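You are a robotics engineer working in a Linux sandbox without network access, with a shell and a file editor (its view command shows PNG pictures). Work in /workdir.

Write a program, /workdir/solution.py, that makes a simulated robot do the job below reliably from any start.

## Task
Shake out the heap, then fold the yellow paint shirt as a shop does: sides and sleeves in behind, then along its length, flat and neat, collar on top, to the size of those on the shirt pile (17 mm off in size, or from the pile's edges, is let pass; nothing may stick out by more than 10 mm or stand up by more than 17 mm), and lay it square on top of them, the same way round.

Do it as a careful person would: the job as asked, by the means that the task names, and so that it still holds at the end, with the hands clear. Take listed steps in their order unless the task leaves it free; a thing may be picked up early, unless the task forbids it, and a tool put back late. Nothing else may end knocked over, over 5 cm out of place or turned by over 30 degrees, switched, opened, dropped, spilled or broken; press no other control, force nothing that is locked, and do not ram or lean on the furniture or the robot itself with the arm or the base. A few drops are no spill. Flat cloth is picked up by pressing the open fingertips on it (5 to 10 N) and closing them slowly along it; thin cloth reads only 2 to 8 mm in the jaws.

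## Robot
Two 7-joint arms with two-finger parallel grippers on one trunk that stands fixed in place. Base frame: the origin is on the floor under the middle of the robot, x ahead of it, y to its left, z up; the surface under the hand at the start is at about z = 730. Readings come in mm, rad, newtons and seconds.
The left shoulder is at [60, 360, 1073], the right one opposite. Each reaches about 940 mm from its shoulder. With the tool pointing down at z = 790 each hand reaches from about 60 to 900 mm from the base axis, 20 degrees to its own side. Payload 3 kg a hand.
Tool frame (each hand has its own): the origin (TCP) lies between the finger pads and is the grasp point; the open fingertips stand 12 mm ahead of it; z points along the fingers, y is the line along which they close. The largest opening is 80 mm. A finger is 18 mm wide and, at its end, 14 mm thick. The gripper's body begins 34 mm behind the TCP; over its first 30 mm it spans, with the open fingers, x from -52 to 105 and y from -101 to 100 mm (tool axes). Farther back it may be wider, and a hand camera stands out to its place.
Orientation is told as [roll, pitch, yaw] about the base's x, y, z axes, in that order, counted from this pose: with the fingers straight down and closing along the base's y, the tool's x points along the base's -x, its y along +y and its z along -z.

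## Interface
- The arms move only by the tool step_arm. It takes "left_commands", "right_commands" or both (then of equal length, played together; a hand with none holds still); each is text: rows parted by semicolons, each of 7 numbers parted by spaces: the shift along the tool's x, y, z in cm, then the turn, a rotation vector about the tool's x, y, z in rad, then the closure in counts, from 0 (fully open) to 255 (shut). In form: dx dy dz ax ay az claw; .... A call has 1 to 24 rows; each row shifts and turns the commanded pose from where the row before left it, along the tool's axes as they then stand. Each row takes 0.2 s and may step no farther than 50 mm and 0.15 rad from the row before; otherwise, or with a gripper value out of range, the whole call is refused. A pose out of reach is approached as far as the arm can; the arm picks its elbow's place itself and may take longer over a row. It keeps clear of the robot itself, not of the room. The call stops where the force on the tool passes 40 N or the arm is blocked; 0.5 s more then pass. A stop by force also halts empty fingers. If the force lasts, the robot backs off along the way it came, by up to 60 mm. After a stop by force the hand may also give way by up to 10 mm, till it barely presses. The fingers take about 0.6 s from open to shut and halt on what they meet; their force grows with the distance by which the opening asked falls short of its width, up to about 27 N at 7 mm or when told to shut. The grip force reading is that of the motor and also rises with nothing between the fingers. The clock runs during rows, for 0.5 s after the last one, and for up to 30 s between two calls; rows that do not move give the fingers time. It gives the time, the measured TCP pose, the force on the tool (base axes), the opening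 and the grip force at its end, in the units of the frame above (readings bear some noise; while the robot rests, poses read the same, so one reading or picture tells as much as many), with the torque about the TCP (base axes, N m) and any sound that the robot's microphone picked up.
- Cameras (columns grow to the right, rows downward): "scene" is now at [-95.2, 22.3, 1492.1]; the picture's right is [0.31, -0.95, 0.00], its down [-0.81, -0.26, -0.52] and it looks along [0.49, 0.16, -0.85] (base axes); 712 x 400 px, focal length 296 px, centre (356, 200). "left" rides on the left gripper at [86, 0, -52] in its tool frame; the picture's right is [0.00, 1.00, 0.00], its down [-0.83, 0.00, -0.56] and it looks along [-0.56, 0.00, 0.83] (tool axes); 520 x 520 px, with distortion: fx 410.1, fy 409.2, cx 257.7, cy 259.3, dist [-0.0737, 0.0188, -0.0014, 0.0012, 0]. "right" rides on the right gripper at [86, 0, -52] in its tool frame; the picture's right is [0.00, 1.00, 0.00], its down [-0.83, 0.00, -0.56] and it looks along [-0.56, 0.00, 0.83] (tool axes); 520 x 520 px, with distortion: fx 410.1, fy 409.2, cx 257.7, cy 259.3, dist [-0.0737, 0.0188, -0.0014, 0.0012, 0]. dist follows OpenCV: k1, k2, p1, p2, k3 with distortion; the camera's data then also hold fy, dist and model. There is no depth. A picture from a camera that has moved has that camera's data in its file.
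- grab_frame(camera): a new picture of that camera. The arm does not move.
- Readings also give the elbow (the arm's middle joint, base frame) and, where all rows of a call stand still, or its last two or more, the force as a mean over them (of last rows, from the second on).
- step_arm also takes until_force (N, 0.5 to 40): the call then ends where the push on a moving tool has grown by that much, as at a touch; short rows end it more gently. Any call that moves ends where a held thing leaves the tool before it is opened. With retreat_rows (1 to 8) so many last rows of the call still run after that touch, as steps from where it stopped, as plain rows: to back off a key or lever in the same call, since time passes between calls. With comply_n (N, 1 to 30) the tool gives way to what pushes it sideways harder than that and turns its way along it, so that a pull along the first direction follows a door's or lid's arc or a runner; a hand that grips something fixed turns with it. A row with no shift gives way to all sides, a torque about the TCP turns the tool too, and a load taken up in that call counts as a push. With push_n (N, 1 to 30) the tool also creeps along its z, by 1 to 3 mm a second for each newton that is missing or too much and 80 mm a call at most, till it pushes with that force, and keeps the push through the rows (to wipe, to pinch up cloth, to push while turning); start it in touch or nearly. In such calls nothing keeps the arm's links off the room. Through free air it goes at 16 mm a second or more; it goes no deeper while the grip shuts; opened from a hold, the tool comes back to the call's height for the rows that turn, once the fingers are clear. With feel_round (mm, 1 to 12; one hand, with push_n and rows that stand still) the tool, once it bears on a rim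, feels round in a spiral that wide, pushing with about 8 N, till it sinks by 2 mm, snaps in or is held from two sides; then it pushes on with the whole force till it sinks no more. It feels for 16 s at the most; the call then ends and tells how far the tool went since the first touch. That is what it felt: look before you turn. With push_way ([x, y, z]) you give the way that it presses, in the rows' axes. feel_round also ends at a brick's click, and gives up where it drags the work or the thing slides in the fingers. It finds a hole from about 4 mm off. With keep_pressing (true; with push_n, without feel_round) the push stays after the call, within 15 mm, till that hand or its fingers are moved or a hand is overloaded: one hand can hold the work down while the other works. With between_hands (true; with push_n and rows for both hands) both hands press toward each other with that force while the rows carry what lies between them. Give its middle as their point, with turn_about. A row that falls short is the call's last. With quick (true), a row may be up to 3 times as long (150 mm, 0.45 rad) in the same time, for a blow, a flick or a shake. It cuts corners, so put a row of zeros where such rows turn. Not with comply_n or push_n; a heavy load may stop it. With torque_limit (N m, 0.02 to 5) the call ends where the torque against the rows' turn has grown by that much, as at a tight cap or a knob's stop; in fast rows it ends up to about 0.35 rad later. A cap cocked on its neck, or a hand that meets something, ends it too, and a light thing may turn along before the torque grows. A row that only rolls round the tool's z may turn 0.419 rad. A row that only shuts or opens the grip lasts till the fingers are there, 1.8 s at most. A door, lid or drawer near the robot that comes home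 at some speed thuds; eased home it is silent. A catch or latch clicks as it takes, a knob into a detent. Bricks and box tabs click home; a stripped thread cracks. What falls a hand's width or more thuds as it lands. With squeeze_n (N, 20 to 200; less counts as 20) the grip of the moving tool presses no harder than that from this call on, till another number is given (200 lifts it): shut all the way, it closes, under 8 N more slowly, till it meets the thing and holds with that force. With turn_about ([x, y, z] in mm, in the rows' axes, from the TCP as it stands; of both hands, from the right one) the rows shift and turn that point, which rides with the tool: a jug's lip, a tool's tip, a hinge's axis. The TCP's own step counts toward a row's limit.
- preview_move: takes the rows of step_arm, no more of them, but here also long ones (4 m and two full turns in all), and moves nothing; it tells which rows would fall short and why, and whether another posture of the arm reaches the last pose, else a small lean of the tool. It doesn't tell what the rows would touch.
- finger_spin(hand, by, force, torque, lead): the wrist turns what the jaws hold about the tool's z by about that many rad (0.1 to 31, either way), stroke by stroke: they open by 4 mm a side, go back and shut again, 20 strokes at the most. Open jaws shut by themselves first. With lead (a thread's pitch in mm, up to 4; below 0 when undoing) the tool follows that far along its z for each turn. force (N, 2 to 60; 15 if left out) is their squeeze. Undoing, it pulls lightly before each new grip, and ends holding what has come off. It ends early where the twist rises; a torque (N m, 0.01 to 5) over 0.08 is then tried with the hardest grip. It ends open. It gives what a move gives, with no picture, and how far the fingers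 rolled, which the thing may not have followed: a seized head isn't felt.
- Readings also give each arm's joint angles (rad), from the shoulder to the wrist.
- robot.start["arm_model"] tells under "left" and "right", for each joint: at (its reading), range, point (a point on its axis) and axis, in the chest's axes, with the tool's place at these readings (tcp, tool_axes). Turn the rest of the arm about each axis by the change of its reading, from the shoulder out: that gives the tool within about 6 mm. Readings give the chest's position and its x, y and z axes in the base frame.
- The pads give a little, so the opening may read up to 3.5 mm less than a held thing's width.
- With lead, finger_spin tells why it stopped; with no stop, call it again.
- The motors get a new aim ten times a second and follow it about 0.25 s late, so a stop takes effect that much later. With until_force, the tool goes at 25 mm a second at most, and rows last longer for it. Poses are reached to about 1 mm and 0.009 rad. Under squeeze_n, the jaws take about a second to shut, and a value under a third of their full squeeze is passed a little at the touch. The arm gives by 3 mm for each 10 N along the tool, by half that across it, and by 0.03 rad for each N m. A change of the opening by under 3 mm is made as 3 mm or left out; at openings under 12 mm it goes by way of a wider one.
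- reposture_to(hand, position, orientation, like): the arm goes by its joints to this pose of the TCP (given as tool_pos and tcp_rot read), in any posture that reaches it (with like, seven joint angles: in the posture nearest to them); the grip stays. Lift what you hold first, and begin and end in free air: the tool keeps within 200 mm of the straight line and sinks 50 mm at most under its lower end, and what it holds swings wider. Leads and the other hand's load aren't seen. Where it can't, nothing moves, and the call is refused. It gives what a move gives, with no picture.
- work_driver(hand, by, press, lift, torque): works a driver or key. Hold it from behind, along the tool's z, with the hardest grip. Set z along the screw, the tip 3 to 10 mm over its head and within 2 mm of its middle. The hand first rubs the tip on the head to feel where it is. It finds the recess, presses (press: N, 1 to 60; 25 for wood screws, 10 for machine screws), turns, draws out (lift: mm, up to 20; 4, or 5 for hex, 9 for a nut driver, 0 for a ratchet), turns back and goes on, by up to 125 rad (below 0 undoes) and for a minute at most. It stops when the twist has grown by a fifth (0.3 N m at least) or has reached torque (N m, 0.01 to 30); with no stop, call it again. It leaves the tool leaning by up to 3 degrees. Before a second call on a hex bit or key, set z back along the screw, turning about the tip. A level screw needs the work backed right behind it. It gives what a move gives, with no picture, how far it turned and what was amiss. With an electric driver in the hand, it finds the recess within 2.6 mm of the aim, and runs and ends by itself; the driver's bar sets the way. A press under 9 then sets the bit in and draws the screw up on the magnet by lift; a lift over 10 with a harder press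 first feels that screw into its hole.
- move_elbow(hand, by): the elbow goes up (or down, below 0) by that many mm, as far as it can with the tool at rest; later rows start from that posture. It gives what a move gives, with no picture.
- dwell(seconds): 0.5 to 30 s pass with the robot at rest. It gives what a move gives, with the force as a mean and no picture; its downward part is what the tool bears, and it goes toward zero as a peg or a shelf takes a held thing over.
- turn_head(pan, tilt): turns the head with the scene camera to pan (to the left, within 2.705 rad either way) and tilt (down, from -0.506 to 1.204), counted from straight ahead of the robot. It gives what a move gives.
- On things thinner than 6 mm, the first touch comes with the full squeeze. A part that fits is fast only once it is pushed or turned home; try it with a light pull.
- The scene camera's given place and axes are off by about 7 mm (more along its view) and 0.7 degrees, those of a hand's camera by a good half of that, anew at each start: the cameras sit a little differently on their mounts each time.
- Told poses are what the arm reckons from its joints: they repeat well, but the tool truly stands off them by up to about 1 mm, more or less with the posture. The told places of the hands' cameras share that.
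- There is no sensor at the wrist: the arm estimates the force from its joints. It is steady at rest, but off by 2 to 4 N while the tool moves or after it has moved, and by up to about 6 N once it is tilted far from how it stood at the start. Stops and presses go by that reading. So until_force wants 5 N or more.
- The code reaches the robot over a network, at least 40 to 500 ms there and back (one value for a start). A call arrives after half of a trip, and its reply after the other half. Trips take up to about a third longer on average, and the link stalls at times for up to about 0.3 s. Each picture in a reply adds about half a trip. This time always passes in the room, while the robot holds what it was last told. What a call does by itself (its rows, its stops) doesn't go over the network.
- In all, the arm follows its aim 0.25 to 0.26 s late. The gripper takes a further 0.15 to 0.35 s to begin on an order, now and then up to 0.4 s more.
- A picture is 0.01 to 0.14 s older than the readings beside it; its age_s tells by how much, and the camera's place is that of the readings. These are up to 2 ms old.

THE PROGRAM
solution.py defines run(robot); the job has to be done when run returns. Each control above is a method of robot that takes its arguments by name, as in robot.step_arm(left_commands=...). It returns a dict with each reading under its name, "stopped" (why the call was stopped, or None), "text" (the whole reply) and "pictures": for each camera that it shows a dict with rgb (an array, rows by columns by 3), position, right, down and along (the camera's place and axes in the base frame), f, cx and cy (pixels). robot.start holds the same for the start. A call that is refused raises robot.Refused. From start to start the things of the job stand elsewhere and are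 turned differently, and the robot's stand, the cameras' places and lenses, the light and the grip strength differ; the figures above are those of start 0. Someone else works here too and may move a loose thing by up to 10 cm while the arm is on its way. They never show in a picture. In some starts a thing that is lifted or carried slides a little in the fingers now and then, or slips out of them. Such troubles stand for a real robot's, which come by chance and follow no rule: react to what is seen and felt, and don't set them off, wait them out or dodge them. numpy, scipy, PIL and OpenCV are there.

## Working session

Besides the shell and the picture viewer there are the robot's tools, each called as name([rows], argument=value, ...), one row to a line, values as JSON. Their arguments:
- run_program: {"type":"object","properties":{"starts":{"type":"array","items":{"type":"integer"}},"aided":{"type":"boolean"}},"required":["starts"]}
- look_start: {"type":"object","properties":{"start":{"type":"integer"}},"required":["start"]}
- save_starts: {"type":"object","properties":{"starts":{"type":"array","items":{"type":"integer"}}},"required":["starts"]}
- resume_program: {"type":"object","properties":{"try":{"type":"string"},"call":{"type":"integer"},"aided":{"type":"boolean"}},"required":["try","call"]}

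Start 0 reads:
time_s: 0.0
left_tool_pos: [438.7, 274.2, 1030.0]
left_tcp_rot: [0.0, 0.002, 0.0]
left_force: [0.0, 0.0, 0.0]
left_torque: [0.0, 0.0, 0.0]
left_width: 79.9
left_grasp_force: 0.1
left_joint angles: [0.099, -0.442, 0.12, 2.632, 0.065, 0.951, 0.171]
left_elbow: [-1.9, 356.0, 1394.0]
right_tool_pos: [608.4, -161.1, 995.7]
right_tcp_rot: [0.002, 0.0, 0.0]
right_force: [0.0, 0.0, 0.0]
right_torque: [0.0, 0.0, 0.0]
right_width: 79.9
right_grasp_force: 0.0
right_joint angles: [0.283, 0.185, 0.068, 2.033, -0.014, 0.923, 0.358]
right_elbow: [192.1, -316.0, 1368.0]
chest position: [-0.0, -0.1, 1073.0]
chest axes: [[1.0, -0.0002, 0.0], [0.0002, 1.0, 0.0], [0.0, 0.0, 1.0]]
head pan, tilt: [0.312, 1.026]
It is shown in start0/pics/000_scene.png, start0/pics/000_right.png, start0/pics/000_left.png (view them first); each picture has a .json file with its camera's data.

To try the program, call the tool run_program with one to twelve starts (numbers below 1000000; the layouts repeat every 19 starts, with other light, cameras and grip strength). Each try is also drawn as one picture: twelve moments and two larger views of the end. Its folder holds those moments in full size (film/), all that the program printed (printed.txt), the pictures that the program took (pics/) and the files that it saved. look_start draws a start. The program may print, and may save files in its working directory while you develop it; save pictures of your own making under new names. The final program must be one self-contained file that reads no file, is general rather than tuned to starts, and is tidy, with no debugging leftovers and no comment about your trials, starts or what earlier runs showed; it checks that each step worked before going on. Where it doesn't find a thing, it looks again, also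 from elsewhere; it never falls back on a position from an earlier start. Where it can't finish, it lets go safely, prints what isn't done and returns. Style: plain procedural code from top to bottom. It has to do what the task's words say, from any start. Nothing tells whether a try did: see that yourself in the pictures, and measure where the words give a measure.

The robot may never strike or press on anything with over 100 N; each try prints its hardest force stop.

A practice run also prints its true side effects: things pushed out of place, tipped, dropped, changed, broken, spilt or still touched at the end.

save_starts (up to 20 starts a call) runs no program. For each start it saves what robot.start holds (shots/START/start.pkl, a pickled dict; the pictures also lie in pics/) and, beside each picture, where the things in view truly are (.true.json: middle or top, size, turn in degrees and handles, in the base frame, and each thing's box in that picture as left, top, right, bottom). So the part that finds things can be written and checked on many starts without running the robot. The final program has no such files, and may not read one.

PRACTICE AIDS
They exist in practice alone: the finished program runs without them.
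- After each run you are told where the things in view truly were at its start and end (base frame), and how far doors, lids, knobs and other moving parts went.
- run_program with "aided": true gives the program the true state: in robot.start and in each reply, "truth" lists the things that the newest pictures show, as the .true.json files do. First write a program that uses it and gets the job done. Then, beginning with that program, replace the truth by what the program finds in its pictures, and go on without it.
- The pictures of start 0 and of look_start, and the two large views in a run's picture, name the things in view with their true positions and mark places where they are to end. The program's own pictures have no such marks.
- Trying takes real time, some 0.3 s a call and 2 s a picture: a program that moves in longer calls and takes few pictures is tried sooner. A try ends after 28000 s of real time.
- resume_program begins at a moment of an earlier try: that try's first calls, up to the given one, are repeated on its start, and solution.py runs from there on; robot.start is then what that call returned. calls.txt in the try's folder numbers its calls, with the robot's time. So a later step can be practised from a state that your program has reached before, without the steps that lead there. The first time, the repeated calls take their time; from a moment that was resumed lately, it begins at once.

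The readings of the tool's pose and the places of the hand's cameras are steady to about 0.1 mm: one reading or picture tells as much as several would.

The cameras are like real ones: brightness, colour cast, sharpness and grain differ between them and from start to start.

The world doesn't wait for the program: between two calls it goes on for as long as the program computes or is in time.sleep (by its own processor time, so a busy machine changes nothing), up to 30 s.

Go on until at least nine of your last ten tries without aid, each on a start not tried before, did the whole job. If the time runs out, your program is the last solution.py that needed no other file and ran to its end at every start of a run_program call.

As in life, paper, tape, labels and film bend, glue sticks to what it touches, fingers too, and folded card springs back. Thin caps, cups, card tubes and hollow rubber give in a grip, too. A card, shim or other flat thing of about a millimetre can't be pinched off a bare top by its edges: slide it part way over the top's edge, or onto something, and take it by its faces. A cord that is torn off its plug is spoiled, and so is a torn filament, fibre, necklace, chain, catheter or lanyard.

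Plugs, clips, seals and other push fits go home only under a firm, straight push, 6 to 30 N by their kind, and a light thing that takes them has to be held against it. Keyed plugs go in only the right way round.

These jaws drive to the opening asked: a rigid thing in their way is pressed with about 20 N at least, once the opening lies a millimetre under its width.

```bash
cd /workdir; ls -laR . | head -50; for f in start0/pics/*.json; do echo $f; cat $f; echo; done; nproc; free -g; python3 -c "import numpy, scipy, cv2, PIL; print(numpy.__version__, scipy.__version__, cv2.__version__, PIL.__version__)"; pip list 2>/dev/null | head -80
```

```text
.:
total 16
drwxr-xr-x  4 agent agent 4096 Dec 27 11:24 .
drwxr-xr-x 22 root  root  4096 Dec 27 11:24 ..
drwxr-xr-x  2 agent agent 4096 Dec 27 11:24 pics
drwxr-xr-x  3 agent agent 4096 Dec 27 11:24 start0

./pics:
total 8
drwxr-xr-x 2 agent agent 4096 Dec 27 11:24 .
drwxr-xr-x 4 agent agent 4096 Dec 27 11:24 ..

./start0:
total 12
drwxr-xr-x 3 agent agent 4096 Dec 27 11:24 .
drwxr-xr-x 4 agent agent 4096 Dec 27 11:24 ..
drwxr-xr-x 2 agent agent 4096 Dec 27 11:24 pics

./start0/pics:
total 972
drwxr-xr-x 2 agent agent   4096 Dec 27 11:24 .
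drwxr-xr-x 3 agent agent   4096 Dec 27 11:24 ..
-rw-r--r-- 1 agent agent    272 Jan  1  1970 000_left.json
-rw-r--r-- 1 agent agent 294054 Jan  1  1970 000_left.png
-rw-r--r-- 1 agent agent    274 Jan  1  1970 000_right.json
-rw-r--r-- 1 agent agent 287828 Jan  1  1970 000_right.png
-rw-r--r-- 1 agent agent    194 Jan  1  1970 000_scene.json
-rw-r--r-- 1 agent agent 385376 Jan  1  1970 000_scene.png
start0/pics/000_left.json
{"position": [352.2, 274.2, 1081.8], "right": [-0.001, 1.0, -0.0002], "down": [0.8277, 0.0009, 0.5612], "along": [0.5612, 0.0003, -0.8277], "f": 410.1, "cx": 257.7, "cy": 259.3, "fy": 409.2, "dist": [-0.0737, 0.0188, -0.0014, 0.0012, 0], "model": "radial", "age_s": 0.036}
start0/pics/000_right.json
{"position": [521.0, -160.4, 1047.5], "right": [-0.0004, 1.0, 0.0017], "down": [0.8267, -0.0006, 0.5626], "along": [0.5626, 0.0017, -0.8267], "f": 410.1, "cx": 257.7, "cy": 259.3, "fy": 409.2, "dist": [-0.0737, 0.0188, -0.0014, 0.0012, 0], "model": "radial", "age_s": 0.038}
start0/pics/000_scene.json
{"position": [-95.2, 22.3, 1492.1], "right": [0.3077, -0.9515, 0.0], "down": [-0.8135, -0.2631, -0.5187], "along": [0.4935, 0.1596, -0.855], "f": 295.9, "cx": 356.0, "cy": 200.0, "age_s": 0.046}
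2
               total        used        free      shared  buff/cache   available
Mem:               3           0           3           0           0           3
Swap:              0           0           0
2.3.5 1.16.1 4.12.0 12.3.0
```

View /workdir/start0/pics/000_scene.png

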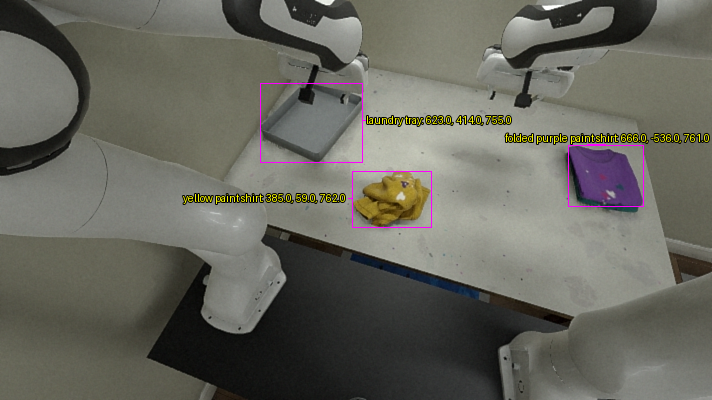

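View /workdir/start0/pics/000_right.png

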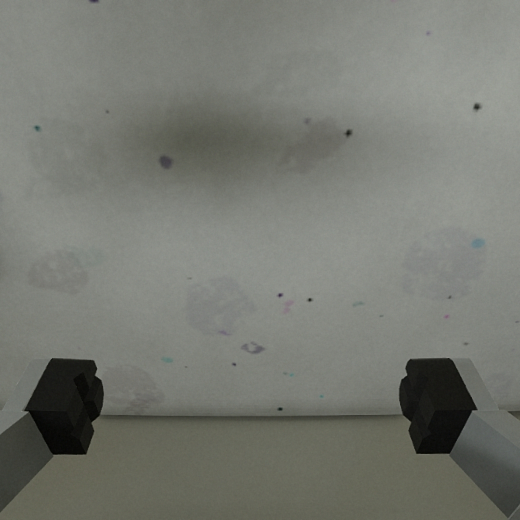

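View /workdir/start0/pics/000_left.png

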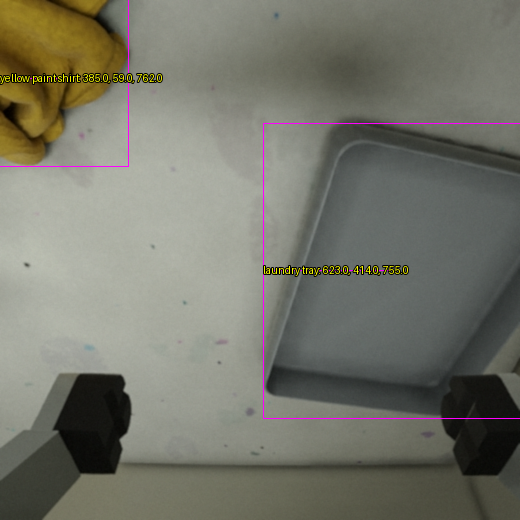

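save_starts(starts=[0,1,2,3,4,5,6,7,8,9,10,11,12,13,14,15,16,17,18])

```text
shots/0: start.pkl, pics/000_scene.true.json, pics/000_right.true.json, pics/000_left.true.json
shots/1: start.pkl, pics/000_scene.true.json, pics/000_right.true.json, pics/000_left.true.json
shots/2: start.pkl, pics/000_scene.true.json, pics/000_right.true.json, pics/000_left.true.json
shots/3: start.pkl, pics/000_scene.true.json, pics/000_right.true.json, pics/000_left.true.json
shots/4: start.pkl, pics/000_scene.true.json, pics/000_right.true.json, pics/000_left.true.json
shots/5: start.pkl, pics/000_scene.true.json, pics/000_right.true.json, pics/000_left.true.json
shots/6: start.pkl, pics/000_scene.true.json, pics/000_right.true.json, pics/000_left.true.json
shots/7: start.pkl, pics/000_scene.true.json, pics/000_right.true.json, pics/000_left.true.json
shots/8: start.pkl, pics/000_scene.true.json, pics/000_right.true.json, pics/000_left.true.json
shots/9: start.pkl, pics/000_scene.true.json, pics/000_right.true.json, pics/000_left.true.json
shots/10: start.pkl, pics/000_scene.true.json, pics/000_right.true.json, pics/000_left.true.json
shots/11: start.pkl, pics/000_scene.true.json, pics/000_right.true.json, pics/000_left.true.json
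shots/12: start.pkl, pics/000_scene.true.json, pics/000_right.true.json, pics/000_left.true.json
shots/13: start.pkl, pics/000_scene.true.json, pics/000_right.true.json, pics/000_left.true.json
shots/14: start.pkl, pics/000_scene.true.json, pics/000_right.true.json, pics/000_left.true.json
shots/15: start.pkl, pics/000_scene.true.json, pics/000_right.true.json, pics/000_left.true.json
shots/16: start.pkl, pics/000_scene.true.json, pics/000_right.true.json, pics/000_left.true.json
shots/17: start.pkl, pics/000_scene.true.json, pics/000_right.true.json, pics/000_left.true.json
shots/18: start.pkl, pics/000_scene.true.json, pics/000_right.true.json, pics/000_left.true.json
```

```bash
cd /workdir; ls shots/0 shots/0/pics; cat shots/0/pics/000_scene.true.json; echo; python3 -c "
import pickle,pprint
s=pickle.load(open('shots/0/start.pkl','rb'))
for k,v in s.items():
    if k=='pictures':
        for c,p in v.items(): print(c,{a:(b if a!='rgb' else b.shape) for a,b in p.items()})
    else: print(k, repr(v)[:3000])
"
python3 - <<'E'
import cv2,numpy as np
ims=[cv2.imread(f'/workdir/shots/{i}/pics/000_scene.png') for i in range(19)]
ims.append(ims[0]*0)
for k in range(2):
    sub=ims[k*10:k*10+10]
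    sub+= [ims[0]*0]*2
    cv2.imwrite(f'/tmp/m{k}.png',np.vstack([np.hstack(sub[r*3:r*3+3]) for r in range(4)]))
E
```

```text
shots/0:
pics
start.pkl

shots/0/pics:
000_left.json
000_left.png
000_left.true.json
000_right.json
000_right.png
000_right.true.json
000_scene.json
000_scene.png
000_scene.true.json
{"time_s": 0.0, "things": [{"name": "yellow paint shirt", "centre": [385.0, 59.0, 762.0], "corners": [[486.0, 7.0, 734.0], [337.0, 176.0, 738.0], [287.0, 103.0, 732.0], [456.0, -41.0, 734.0]], "top_z": 841.0, "own_corners": [[464.0, 63.0, 731.0], [392.0, 54.0, 731.0], [336.0, 157.0, 731.0], [440.0, -18.0, 731.0]], "lies_open": 0.2, "neck": [301.0, 81.0, 735.0], "box": [352, 171, 431, 227]}, {"name": "laundry tray", "centre": [623.0, 414.0, 755.0], "size": [310.0, 240.0, 50.0], "yaw": -12.0, "tilt": 0, "foot_top_z": [730.0, 780.0], "box": [260, 83, 362, 162]}, {"name": "folded purple paint shirt", "centre": [666.0, -536.0, 761.0], "size": [189.0, 229.0, 21.0], "yaw": -82.0, "tilt": 0, "foot_top_z": [751.0, 772.0], "box": [568, 145, 643, 206]}]}
stopped None
text 'time_s: 0.0\nleft_tool_pos: [438.7, 274.2, 1030.0]\nleft_tcp_rot: [0.0, 0.002, 0.0]\nleft_force: [0.0, 0.0, 0.0]\nleft_torque: [0.0, 0.0, 0.0]\nleft_width: 79.9\nleft_grasp_force: 0.1\nleft_joint angles: [0.099, -0.442, 0.12, 2.632, 0.065, 0.951, 0.171]\nleft_elbow: [-1.9, 356.0, 1394.0]\nright_tool_pos: [608.4, -161.1, 995.7]\nright_tcp_rot: [0.002, 0.0, 0.0]\nright_force: [0.0, 0.0, 0.0]\nright_torque: [0.0, 0.0, 0.0]\nright_width: 79.9\nright_grasp_force: 0.0\nright_joint angles: [0.283, 0.185, 0.068, 2.033, -0.014, 0.923, 0.358]\nright_elbow: [192.1, -316.0, 1368.0]\nchest position: [-0.0, -0.1, 1073.0]\nchest axes: [[1.0, -0.0002, 0.0], [0.0002, 1.0, 0.0], [0.0, 0.0, 1.0]]\nhead pan, tilt: [0.312, 1.026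]'
time_s 0.0
left_tool_pos [438.7, 274.2, 1030.0]
left_tcp_rot [0.0, 0.002, 0.0]
left_force [0.0, 0.0, 0.0]
left_torque [0.0, 0.0, 0.0]
left_width 79.9
left_grasp_force 0.1
left_joint angles [0.099, -0.442, 0.12, 2.632, 0.065, 0.951, 0.171]
left_elbow [-1.9, 356.0, 1394.0]
right_tool_pos [608.4, -161.1, 995.7]
right_tcp_rot [0.002, 0.0, 0.0]
right_force [0.0, 0.0, 0.0]
right_torque [0.0, 0.0, 0.0]
right_width 79.9
right_grasp_force 0.0
right_joint angles [0.283, 0.185, 0.068, 2.033, -0.014, 0.923, 0.358]
right_elbow [192.1, -316.0, 1368.0]
chest position [-0.0, -0.1, 1073.0]
chest axes [[1.0, -0.0002, 0.0], [0.0002, 1.0, 0.0], [0.0, 0.0, 1.0]]
head pan, tilt [0.312, 1.026]
scene {'position': array([ -95.2,   22.3, 1492.1]), 'right': array([ 0.3077, -0.9515,  0.    ]), 'down': array([-0.8135, -0.2631, -0.5187]), 'along': array([ 0.4935,  0.1596, -0.855 ]), 'f': 295.9, 'cx': 356.0, 'cy': 200.0, 'age_s': 0.046, 'rgb': (400, 712, 3)}
right {'position': array([ 521. , -160.4, 1047.5]), 'right': array([-4.0e-04,  1.0e+00,  1.7e-03]), 'down': array([ 8.267e-01, -6.000e-04,  5.626e-01]), 'along': array([ 0.5626,  0.0017, -0.8267]), 'f': 410.1, 'cx': 257.7, 'cy': 259.3, 'fy': 409.2, 'dist': array([-0.0737,  0.0188, -0.0014,  0.0012,  0.    ]), 'model': 'radial', 'age_s': 0.038, 'rgb': (520, 520, 3)}
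left {'position': array([ 352.2,  274.2, 1081.8]), 'right': array([-1.e-03,  1.e+00, -2.e-04]), 'down': array([0.8277, 0.0009, 0.5612]), 'along': array([ 5.612e-01,  3.000e-04, -8.277e-01]), 'f': 410.1, 'cx': 257.7, 'cy': 259.3, 'fy': 409.2, 'dist': array([-0.0737,  0.0188, -0.0014,  0.0012,  0.    ]), 'model': 'radial', 'age_s': 0.036, 'rgb': (520, 520, 3)}
arm_model {'left': {'at': [0.09931, -0.44192, 0.12078, 2.63231, 0.06458, 0.95086, 0.17174], 'range': [[-2.86234, 2.86234], [-1.72788, 1.72788], [-2.86234, 2.86234], [0.10472, 3.03687], [-2.86234, 2.86234], [-0.57596, 3.12414], [-3.64774, 2.07694]], 'point': [[60.0, 360.0, 0.0], [60.0, 360.0, 0.0], [-74.5, 373.4, 285.6], [-1.8, 356.2, 320.7], [352.1, 289.5, 164.0], [352.1, 289.5, 164.0], [438.7, 274.5, 56.9]], 'axis': [[0.0, 0.0, -1.0], [0.0992, 0.9951, 0.0], [0.4256, -0.0424, -0.9039], [0.2068, 0.977, 0.0515], [-0.8011, 0.1389, 0.5822], [0.1702, 0.9854, -0.0009], [0.0017, 0.0007, 1.0]], 'slides': [False, False, False, False, False, False, False], 'tcp': [438.5, 274.4, -43.1], 'tool_axes': [[-1.0, -0.0007, 0.0017], [-0.0007, 1.0, -0.0007], [-0.0017, -0.0007, -1.0]]}, 'right': {'at': [0.28239, 0.18588, 0.06789, 2.03296, -0.01466, 0.92276, 0.35797], 'range': [[-2.86234, 2.86234], [-1.72788, 1.72788], [-2.86234, 2.86234], [0.10472, 3.03687], [-2.86234, 2.86234], [-0.57596, 3.12414], [-3.64774, 2.07694]], 'point': [[60.0, -360.0, 0.0], [60.0, -360.0, 0.0], [116.1, -343.7, 310.6], [192.2, -315.8, 295.3], [526.1, -192.1, 129.5], [526.1, -192.1, 129.5], [608.5, -161.2, 22.6]], 'axis': [[0.0, 0.0, 1.0], [-0.2786, 0.9604, 0.0], [0.1775, 0.0515, 0.9828], [-0.3419, 0.9396, 0.0125], [0.7469, 0.2798, -0.6032], [-0.3502, 0.9367, 0.0009], [0.0002, 0.001, -1.0]], 'slides': [False, False, False, False, False, False, False], 'tcp': [608.5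, -161.1, -77.4], 'tool_axes': [[-1.0, 0.0001, -0.0002], [0.0001, 1.0, 0.001], [0.0002, 0.001, -1.0]]}}
```

View /tmp/m0.png

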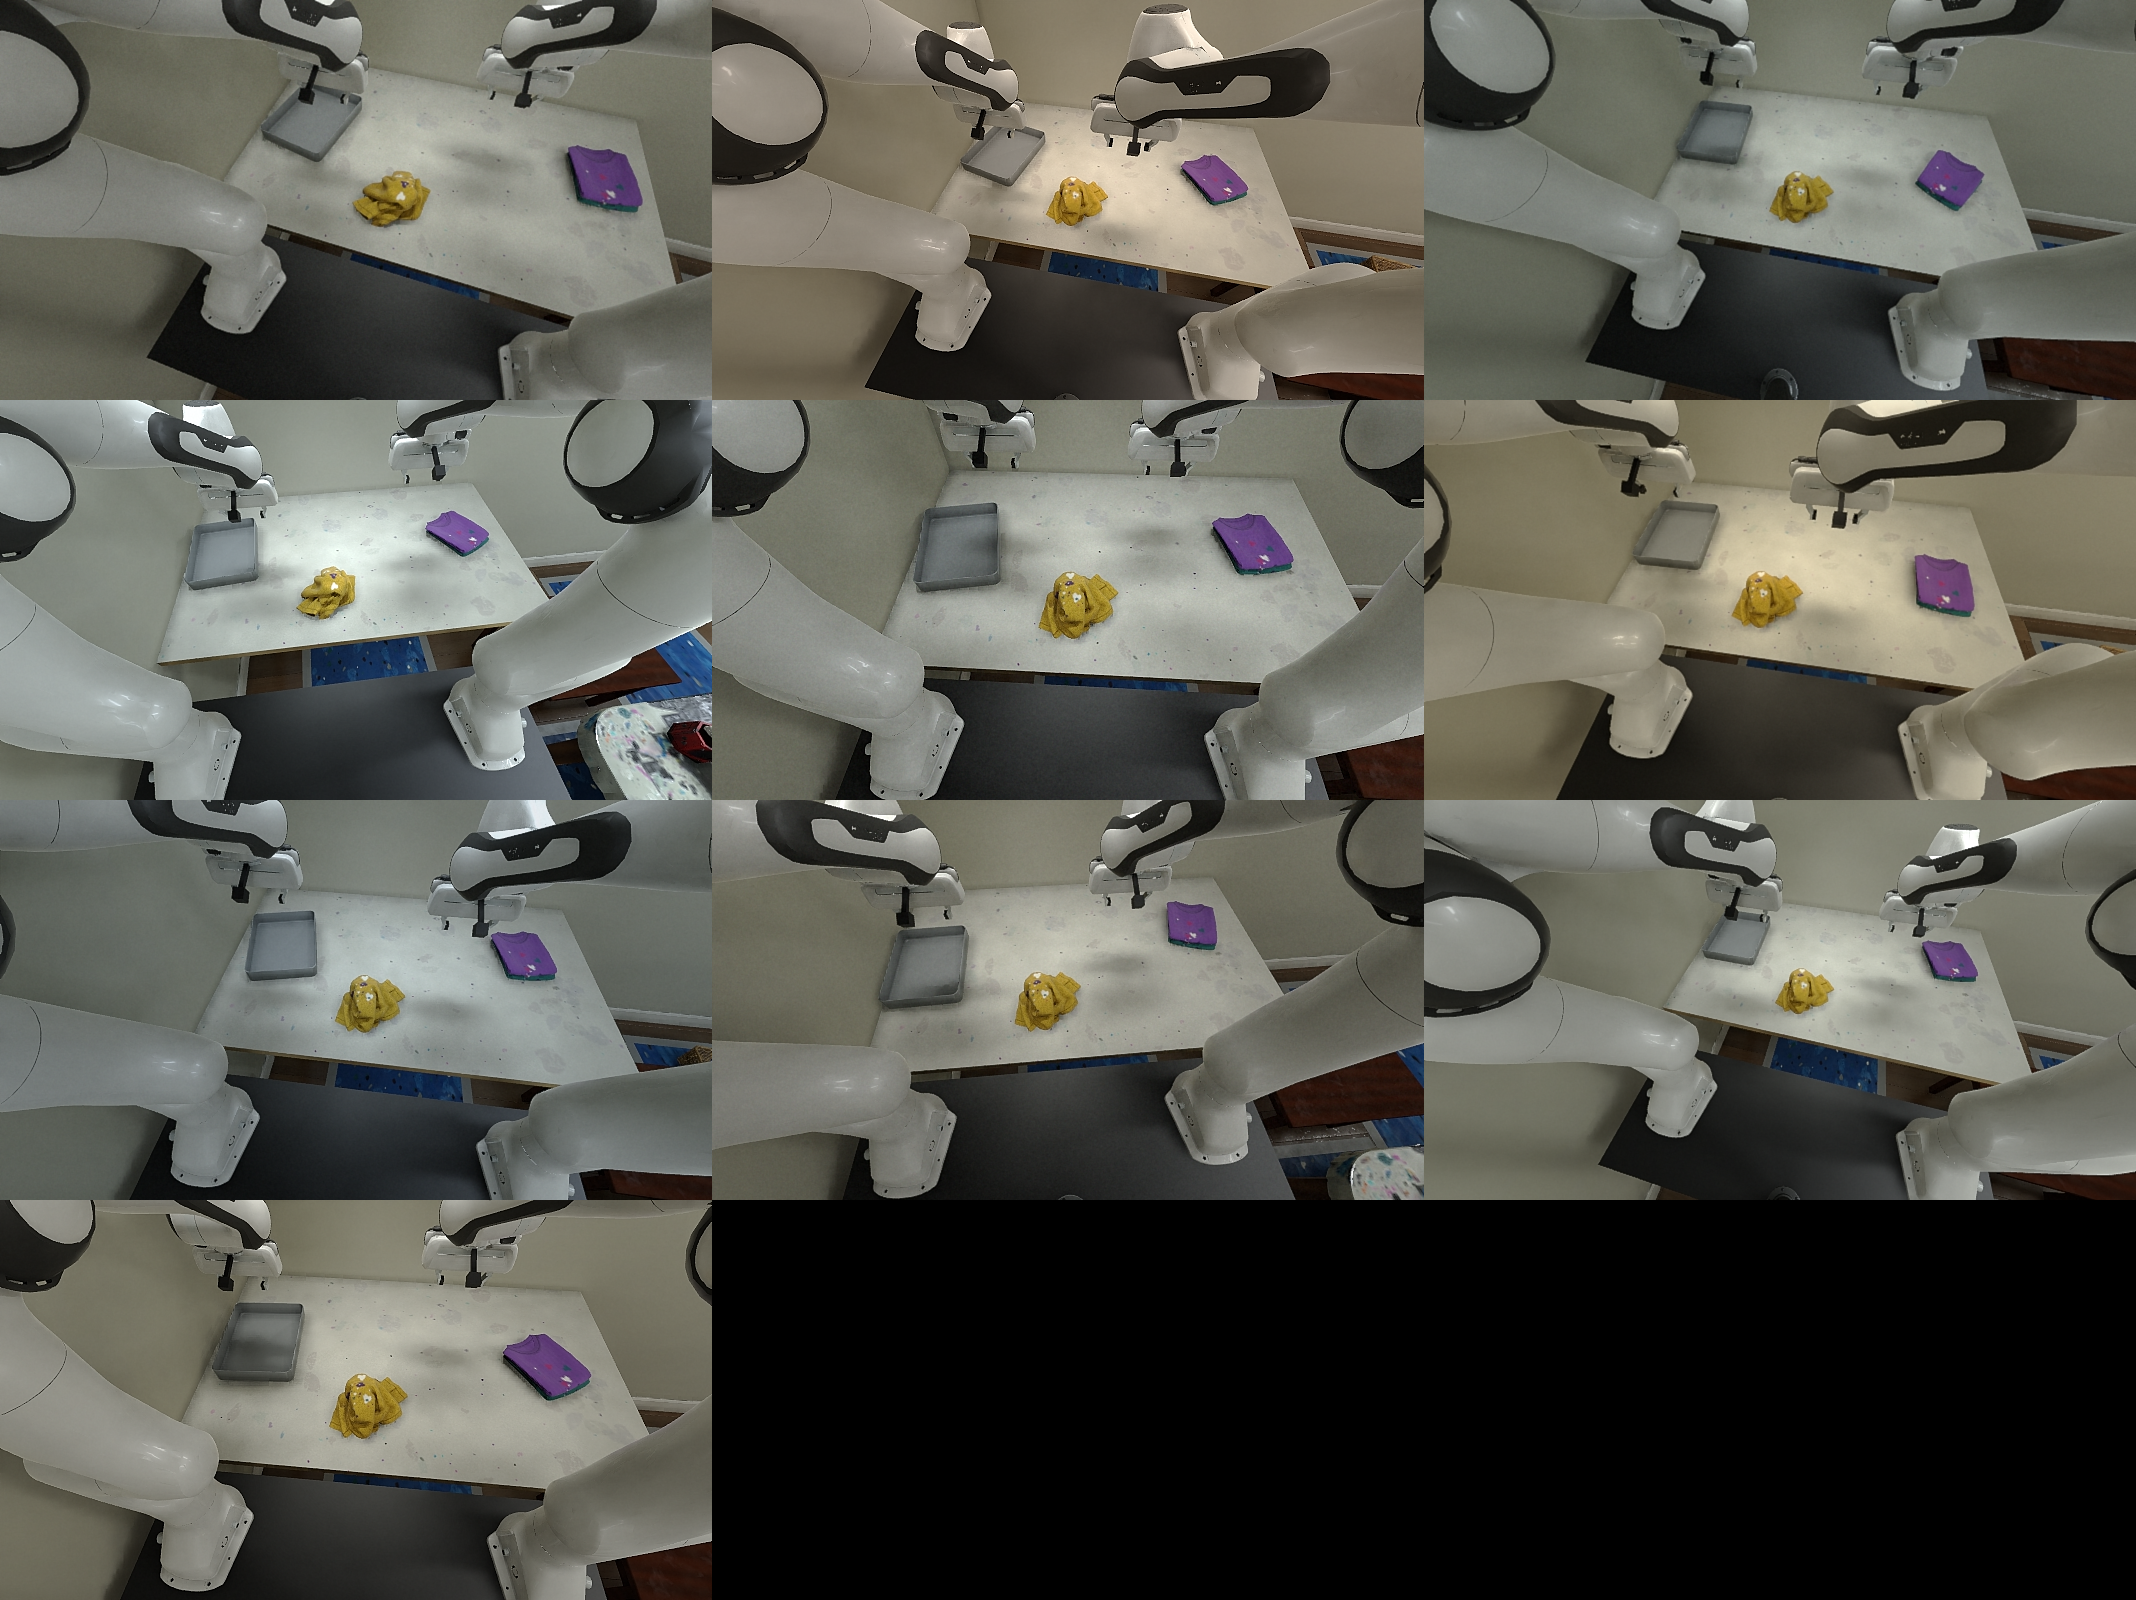

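View /tmp/m1.png

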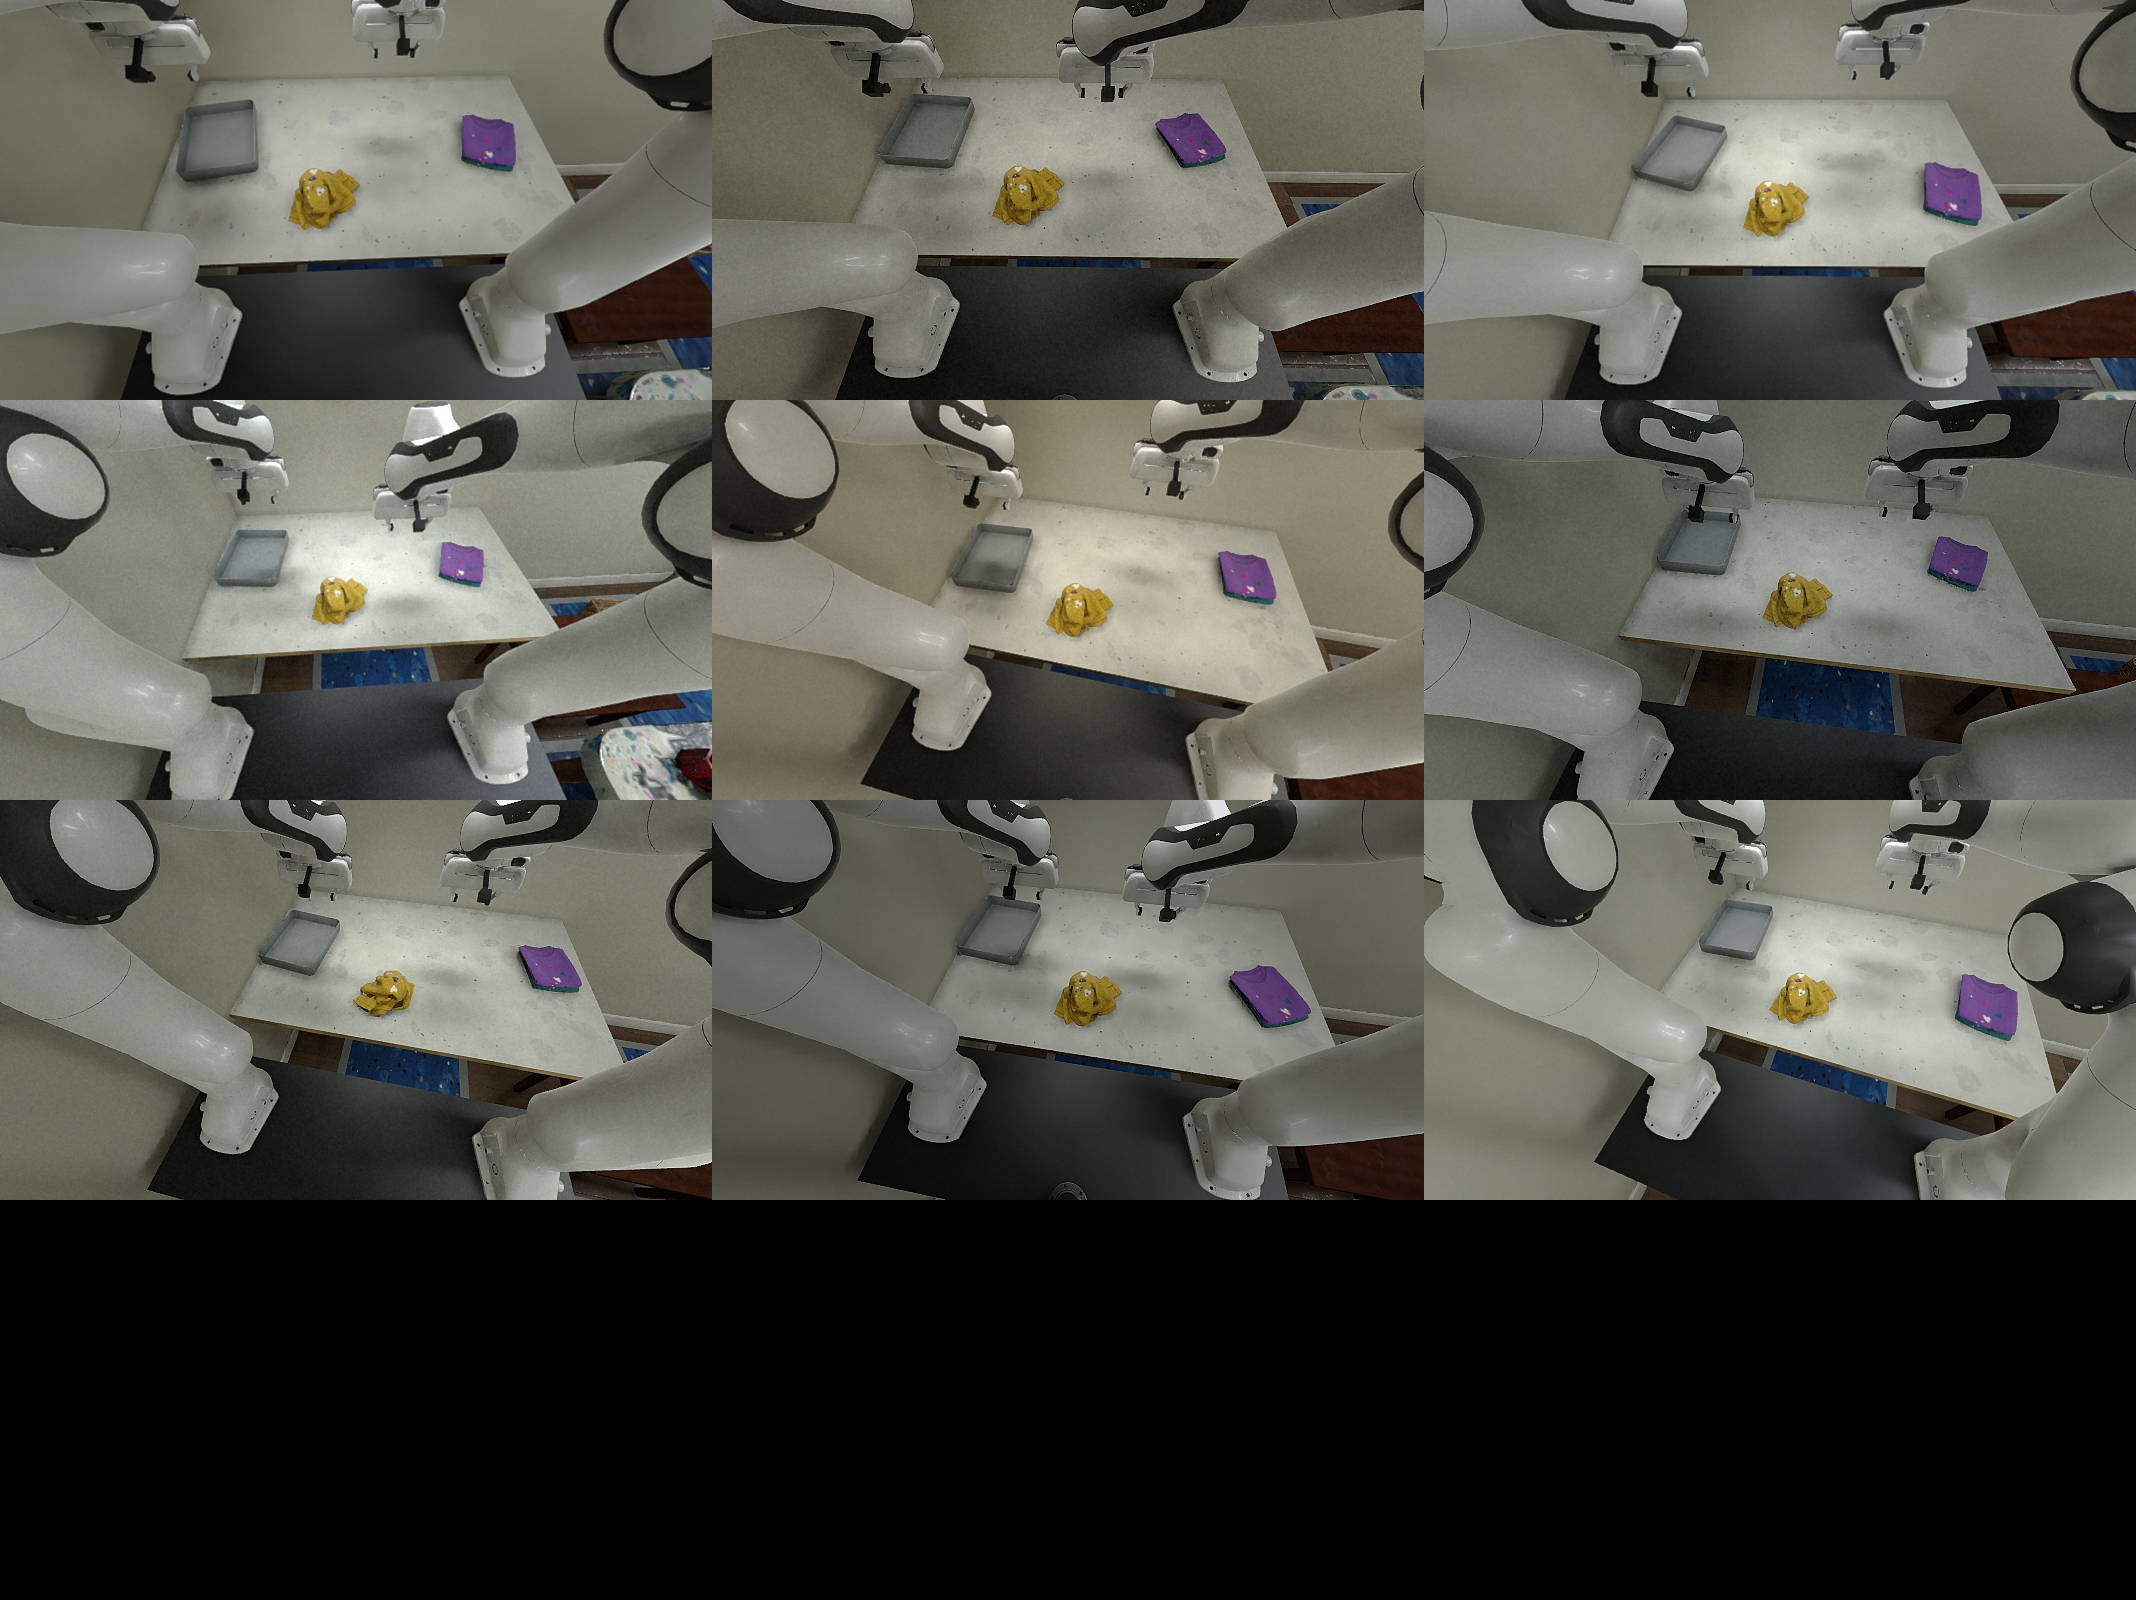

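```bash
cd /workdir; python3 - <<'E'
import json,pickle
for i in range(19):
    t=json.load(open(f'shots/{i}/pics/000_scene.true.json'))
    s=pickle.load(open(f'shots/{i}/start.pkl','rb'))
    print(i, 'cam',s['pictures']['scene']['position'], s['pictures']['scene']['f'], s['head pan, tilt'], s['left_tool_pos'], s['right_tool_pos'])
    for th in t['things']:
        if 'yellow' in th['name']: print('   Y',th['centre'],th['top_z'],th['own_corners'],th['neck'])
        else: print('   ',th['name'][:13],th['centre'],th['size'],th['yaw'],th['foot_top_z'])
E
```

```text
0 cam [ -95.2   22.3 1492.1] 295.9 [0.312, 1.026] [438.7, 274.2, 1030.0] [608.4, -161.1, 995.7]
   Y [385.0, 59.0, 762.0] 841.0 [[464.0, 63.0, 731.0], [392.0, 54.0, 731.0], [336.0, 157.0, 731.0], [440.0, -18.0, 731.0]] [301.0, 81.0, 735.0]
    laundry tray [623.0, 414.0, 755.0] [310.0, 240.0, 50.0] -12.0 [730.0, 780.0]
    folded purple [666.0, -536.0, 761.0] [189.0, 229.0, 21.0] -82.0 [751.0, 772.0]
1 cam [ -87.9   14.9 1497.8] 248.0 [0.194, 0.949] [468.3, 336.6, 1007.1] [407.1, -53.1, 1075.7]
   Y [441.0, 77.0, 762.0] 841.0 [[362.0, 73.0, 731.0], [434.0, 82.0, 731.0], [490.0, -21.0, 731.0], [386.0, 154.0, 731.0]] [525.0, 55.0, 735.0]
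    laundry tray [647.0, 418.0, 755.0] [310.0, 240.0, 50.0] -15.0 [730.0, 780.0]
2 cam [ -92.3   14.2 1492.9] 249.2 [0.195, 1.014] [531.6, 291.9, 1068.8] [533.5, -180.5, 1094.1]
   Y [391.0, 27.0, 762.0] 841.0 [[312.0, 23.0, 731.0], [384.0, 32.0, 731.0], [440.0, -71.0, 731.0], [336.0, 104.0, 731.0]] [475.0, 5.0, 735.0]
    laundry tray [654.0, 416.0, 755.0] [310.0, 240.0, 50.0] 1.0 [730.0, 780.0]
3 cam [ -86.8  -10.5 1498.3] 268.3 [-0.136, 0.942] [610.9, 225.1, 995.1] [601.0, -288.2, 1081.0]
   Y [485.0, 9.0, 762.0] 841.0 [[564.0, 13.0, 731.0], [492.0, 4.0, 731.0], [436.0, 107.0, 731.0], [540.0, -68.0, 731.0]] [401.0, 31.0, 735.0]
    laundry tray [727.0, 397.0, 755.0] [310.0, 240.0, 50.0] 5.0 [730.0, 780.0]
    folded purple [726.0, -529.0, 761.0] [189.0, 229.0, 21.0] -56.0 [751.0, 772.0]
    folded teal p [728.0, -540.0, 740.0] [189.0, 229.0, 21.0] -59.0 [728.0, 752.0]
4 cam [ -88.7    4.3 1495.5] 324.9 [0.056, 0.979] [589.1, 230.4, 1045.4] [639.7, -183.5, 999.5]
   Y [391.0, 27.0, 762.0] 841.0 [[312.0, 23.0, 731.0], [384.0, 32.0, 731.0], [440.0, -71.0, 731.0], [336.0, 104.0, 731.0]] [475.0, 5.0, 735.0]
    laundry tray [590.0, 397.0, 755.0] [310.0, 240.0, 50.0] 10.0 [730.0, 780.0]
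    folded purple [647.0, -500.0, 761.0] [189.0, 229.0, 21.0] -77.0 [751.0, 772.0]
    folded teal p [650.0, -502.0, 740.0] [189.0, 229.0, 21.0] -79.0 [728.0, 752.0]
5 cam [ -89.7   10.8 1495.1] 273.0 [0.143, 0.984] [457.3, 391.5, 1074.4] [408.6, -37.8, 1088.6]
   Y [391.0, 127.0, 762.0] 841.0 [[312.0, 123.0, 731.0], [384.0, 132.0, 731.0], [440.0, 29.0, 731.0], [336.0, 204.0, 731.0]] [475.0, 105.0, 735.0]
    laundry tray [637.0, 504.0, 755.0] [310.0, 240.0, 50.0] 1.0 [730.0, 780.0]
6 cam [ -87.1    8.9 1497.6] 286.0 [0.115, 0.951] [481.6, 296.9, 1088.9] [490.0, -191.3, 1043.1]
   Y [441.0, 27.0, 762.0] 841.0 [[362.0, 23.0, 731.0], [434.0, 32.0, 731.0], [490.0, -71.0, 731.0], [386.0, 104.0, 731.0]] [525.0, 5.0, 735.0]
    laundry tray [669.0, 366.0, 755.0] [310.0, 240.0, 50.0] 13.0 [730.0, 780.0]
7 cam [ -90.8   -6.9 1493.3] 280.2 [-0.094, 1.009] [470.2, 288.3, 1036.5] [527.3, -209.8, 1002.7]
   Y [391.0, 27.0, 762.0] 841.0 [[312.0, 23.0, 731.0], [384.0, 32.0, 731.0], [440.0, -71.0, 731.0], [336.0, 104.0, 731.0]] [475.0, 5.0, 735.0]
    laundry tray [565.0, 417.0, 755.0] [310.0, 240.0, 50.0] 1.0 [730.0, 780.0]
    folded purple [691.0, -539.0, 761.0] [189.0, 229.0, 21.0] -105.0 [751.0, 772.0]
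8 cam [ -89.3   19.9 1497.5] 239.1 [0.26, 0.953] [459.9, 261.0, 1088.6] [611.9, -215.6, 1009.0]
   Y [491.0, 77.0, 762.0] 841.0 [[412.0, 73.0, 731.0], [484.0, 82.0, 731.0], [540.0, -21.0, 731.0], [436.0, 154.0, 731.0]] [575.0, 55.0, 735.0]
    folded purple [820.0, -499.0, 761.0] [189.0, 229.0, 21.0] -79.0 [751.0, 772.0]
    folded teal p [822.0, -501.0, 740.0] [189.0, 229.0, 21.0] -81.0 [728.0, 752.0]
9 cam [ -89.1    7.1 1495.2] 311.8 [0.096, 0.983] [575.3, 358.6, 994.9] [589.1, -177.9, 1028.3]
   Y [391.0, 27.0, 762.0] 841.0 [[312.0, 23.0, 731.0], [384.0, 32.0, 731.0], [440.0, -71.0, 731.0], [336.0, 104.0, 731.0]] [475.0, 5.0, 735.0]
    laundry tray [611.0, 386.0, 755.0] [310.0, 240.0, 50.0] 3.0 [730.0, 780.0]
    folded purple [592.0, -507.0, 761.0] [189.0, 229.0, 21.0] -57.0 [751.0, 772.0]
    folded teal p [595.0, -518.0, 740.0] [189.0, 229.0, 21.0] -60.0 [728.0, 752.0]
10 cam [ -91.1   -3.1 1492.6] 290.8 [-0.044, 1.018] [496.1, 378.8, 1094.3] [581.5, -122.9, 1087.7]
   Y [391.0, 77.0, 762.0] 841.0 [[312.0, 73.0, 731.0], [384.0, 82.0, 731.0], [440.0, -21.0, 731.0], [336.0, 154.0, 731.0]] [475.0, 55.0, 735.0]
    laundry tray [643.0, 429.0, 755.0] [310.0, 240.0, 50.0] 9.0 [730.0, 780.0]
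11 cam [-9.0700e+01  1.3000e+00  1.4931e+03] 283.3 [0.017, 1.011] [464.3, 367.4, 1076.2] [478.1, -80.0, 1056.2]
   Y [391.0, 127.0, 762.0] 841.0 [[312.0, 123.0, 731.0], [384.0, 132.0, 731.0], [440.0, 29.0, 731.0], [336.0, 204.0, 731.0]] [475.0, 105.0, 735.0]
    laundry tray [662.0, 495.0, 755.0] [310.0, 240.0, 50.0] -5.0 [730.0, 780.0]
12 cam [-8.8400e+01  9.0000e-01  1.4956e+03] 266.5 [0.012, 0.977] [503.2, 274.2, 1102.0] [580.8, -230.5, 1097.2]
   Y [391.0, 27.0, 762.0] 841.0 [[312.0, 23.0, 731.0], [384.0, 32.0, 731.0], [440.0, -71.0, 731.0], [336.0, 104.0, 731.0]] [475.0, 5.0, 735.0]
    laundry tray [643.0, 382.0, 755.0] [310.0, 240.0, 50.0] -17.0 [730.0, 780.0]
13 cam [ -84.4   -5.3 1500.6] 246.9 [-0.066, 0.915] [632.2, 247.6, 1080.7] [507.7, -188.5, 1055.8]
   Y [491.0, 27.0, 762.0] 841.0 [[412.0, 23.0, 731.0], [484.0, 32.0, 731.0], [540.0, -71.0, 731.0], [436.0, 104.0, 731.0]] [575.0, 5.0, 735.0]
    laundry tray [749.0, 381.0, 755.0] [310.0, 240.0, 50.0] -5.0 [730.0, 780.0]
14 cam [ -89.5   14.3 1495.9] 257.8 [0.19, 0.972] [512.3, 371.3, 1039.2] [583.0, -107.2, 1095.6]
   Y [391.0, 77.0, 762.0] 841.0 [[312.0, 73.0, 731.0], [384.0, 82.0, 731.0], [440.0, -21.0, 731.0], [336.0, 154.0, 731.0]] [475.0, 55.0, 735.0]
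    laundry tray [567.0, 446.0, 755.0] [310.0, 240.0, 50.0] 3.0 [730.0, 780.0]
15 cam [ -82.9   10.5 1503.2] 305.5 [0.127, 0.881] [509.3, 241.1, 1074.9] [548.7, -205.2, 1099.1]
   Y [541.0, 27.0, 762.0] 841.0 [[462.0, 22.0, 731.0], [534.0, 31.0, 731.0], [590.0, -71.0, 731.0], [486.0, 104.0, 731.0]] [625.0, 5.0, 735.0]
16 cam [ -87.4   14.5 1498.3] 252.6 [0.187, 0.942] [563.1, 254.7, 1062.2] [620.3, -182.5, 1069.1]
   Y [485.0, 9.0, 762.0] 841.0 [[564.0, 13.0, 731.0], [492.0, 4.0, 731.0], [436.0, 107.0, 731.0], [540.0, -68.0, 731.0]] [401.0, 31.0, 735.0]
    laundry tray [687.0, 400.0, 755.0] [310.0, 240.0, 50.0] -8.0 [730.0, 780.0]
17 cam [ -90.7   12.3 1494.2] 265.2 [0.166, 0.997] [527.3, 241.3, 1027.4] [516.1, -130.8, 1020.9]
   Y [391.0, 27.0, 762.0] 841.0 [[312.0, 23.0, 731.0], [384.0, 32.0, 731.0], [440.0, -71.0, 731.0], [336.0, 104.0, 731.0]] [475.0, 5.0, 735.0]
    laundry tray [664.0, 403.0, 755.0] [310.0, 240.0, 50.0] -6.0 [730.0, 780.0]
18 cam [ -90.2   23.9 1497.9] 262.1 [0.314, 0.948] [540.9, 374.8, 1088.6] [650.4, -99.2, 1094.1]
   Y [441.0, 127.0, 762.0] 841.0 [[362.0, 123.0, 731.0], [434.0, 132.0, 731.0], [490.0, 29.0, 731.0], [386.0, 204.0, 731.0]] [525.0, 105.0, 735.0]
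    laundry tray [721.0, 492.0, 755.0] [310.0, 240.0, 50.0] 4.0 [730.0, 780.0]
```

```bash
mkdir -p /workdir/dev && cd /workdir/dev && cat > lib0.py <<'E'
import time, json, pickle
import numpy as np, cv2
from scipy.spatial.transform import Rotation as Rot

R0 = np.diag([-1.0, 1.0, -1.0])
TABLE = 730.0
class S: pass

def rpy(r=0, p=0, y=0):
    return Rot.from_euler('xyz', [r, p, y]).as_matrix() @ R0
def begin(robot):
    S.robot = robot; S.last = robot.start; S.t0 = time.time(); S.n = 0
    S.claw = {h: (255 if robot.start[h+'_width'] < 15 else int(round(255*(1-robot.start[h+'_width']/80)))) for h in ('left','right')}
def pose(h):
    return np.array(S.last[h+'_tool_pos'], float), rpy(*S.last[h+'_tcp_rot'])
def show(tag=''):
    r = S.last
    print(f"[{S.n}] {tag} t={r['time_s']} real={time.time()-S.t0:.0f} stop={r['stopped']} pics={list(r.get('pictures',{}))}")
    for h in ('left','right'):
        print('    ', h, r[h+'_tool_pos'], r[h+'_tcp_rot'], 'F', r[h+'_force'], 'w', r[h+'_width'], 'g', r[h+'_grasp_force'])
    for th in r.get('truth', []) if isinstance(r.get('truth', []), list) else r['truth'].get('things', []):
        if 'yellow' in th['name']: print('     T', {k: v for k, v in th.items() if k not in ('name','box')})
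def call(name, **kw):
    r = getattr(S.robot, name)(**kw); S.n += 1
    S.last = {**S.last, **r, 'pictures': r.get('pictures', {})}
    if 'truth' not in r: S.last.pop('truth', None)
    return r
def play(paths, tag='', **kw):
    """paths: hand -> list of (pos, R, claw), one per row"""
    n = len(next(iter(paths.values())))
    for i in range(0, n, 24):
        cmd = {}
        for h, path in paths.items():
            p, R = pose(h) if i == 0 else path[i-1][:2]
            rows = []
            for q, Q, c in path[i:i+24]:
                d = R.T @ (np.asarray(q) - p) / 10; a = Rot.from_matrix(R.T @ Q).as_rotvec()
                rows.append(' '.join(f'{v:.4f}' for v in (*d, *a)) + f' {int(c)}')
                p, R = np.asarray(q, float), Q; S.claw[h] = int(c)
            cmd[h+'_commands'] = ';'.join(rows)
        r = call('step_arm', **cmd, **kw)
        if r['stopped']: break
    show(tag)
    return r
def go(tag='', step=45, rot=0.14, nmin=1, hold=0, **kw):
    tg = {h: kw.pop(h) for h in ('left','right') if h in kw}
    n = nmin; T = {}
    for h, t in tg.items():
        p, R = pose(h)
        q = p if t[0] is None else np.array(t[0], float)
        Q = R if len(t) < 2 or t[1] is None else t[1]
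        c = S.claw[h] if len(t) < 3 else t[2]
        rv = Rot.from_matrix(Q @ R.T).as_rotvec()
        n = max(n, int(np.ceil(np.linalg.norm(q-p)/step)), int(np.ceil(np.linalg.norm(rv)/rot)))
        T[h] = p, R, q, rv, S.claw[h], c
    paths = {h: [(p+(q-p)*min(k,n)/n, Rot.from_rotvec(rv*min(k,n)/n).as_matrix()@R, c0+(c-c0)*min(k,n)/n) for k in range(1, n+1+hold)] for h, (p,R,q,rv,c0,c) in T.items()}
    return play(paths, tag, **kw)
def snap(cam, tag=''):
    r = call('grab_frame', camera=cam); show('snap '+cam+' '+tag)
    return r['pictures'][cam]
def truth():
    t = S.last.get('truth')
    if isinstance(t, dict): t = t['things']
    return {th['name']: th for th in t}
E
cat > e1.py <<'E'
def run(robot):
    begin(robot)
    print(robot.start['truth'])
    T = truth(); c = np.array(T['yellow paint shirt']['centre'])
    r = call('turn_head', pan=0.0, tilt=0.95); print(r['text']); show()
    D = rpy(0, 0.594, 0)
    r = go('look', left=([c[0]-0, c[1], 1000], D), right=([650, -520, 1000], D))
    print(r['text'])
    snap('left'); snap('right')
    go('over', left=([c[0]+15, c[1], 900], rpy()), right=([450, -450, 1100], rpy()))
    go('down', left=([c[0]+15, c[1], 800], rpy()))
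    r = go('close', left=(None, None, 255), nmin=6, hold=3)
    print(r['text'])
    go('lift', left=([480, 50, 1300], rpy()))
    snap('scene')
    go('lookside', right=([480, -350, 1050], rpy(0, -0.98, np.pi/2)))
    snap('right')
E
cat lib0.py e1.py > ../solution.py
```

```text
(no output)
```

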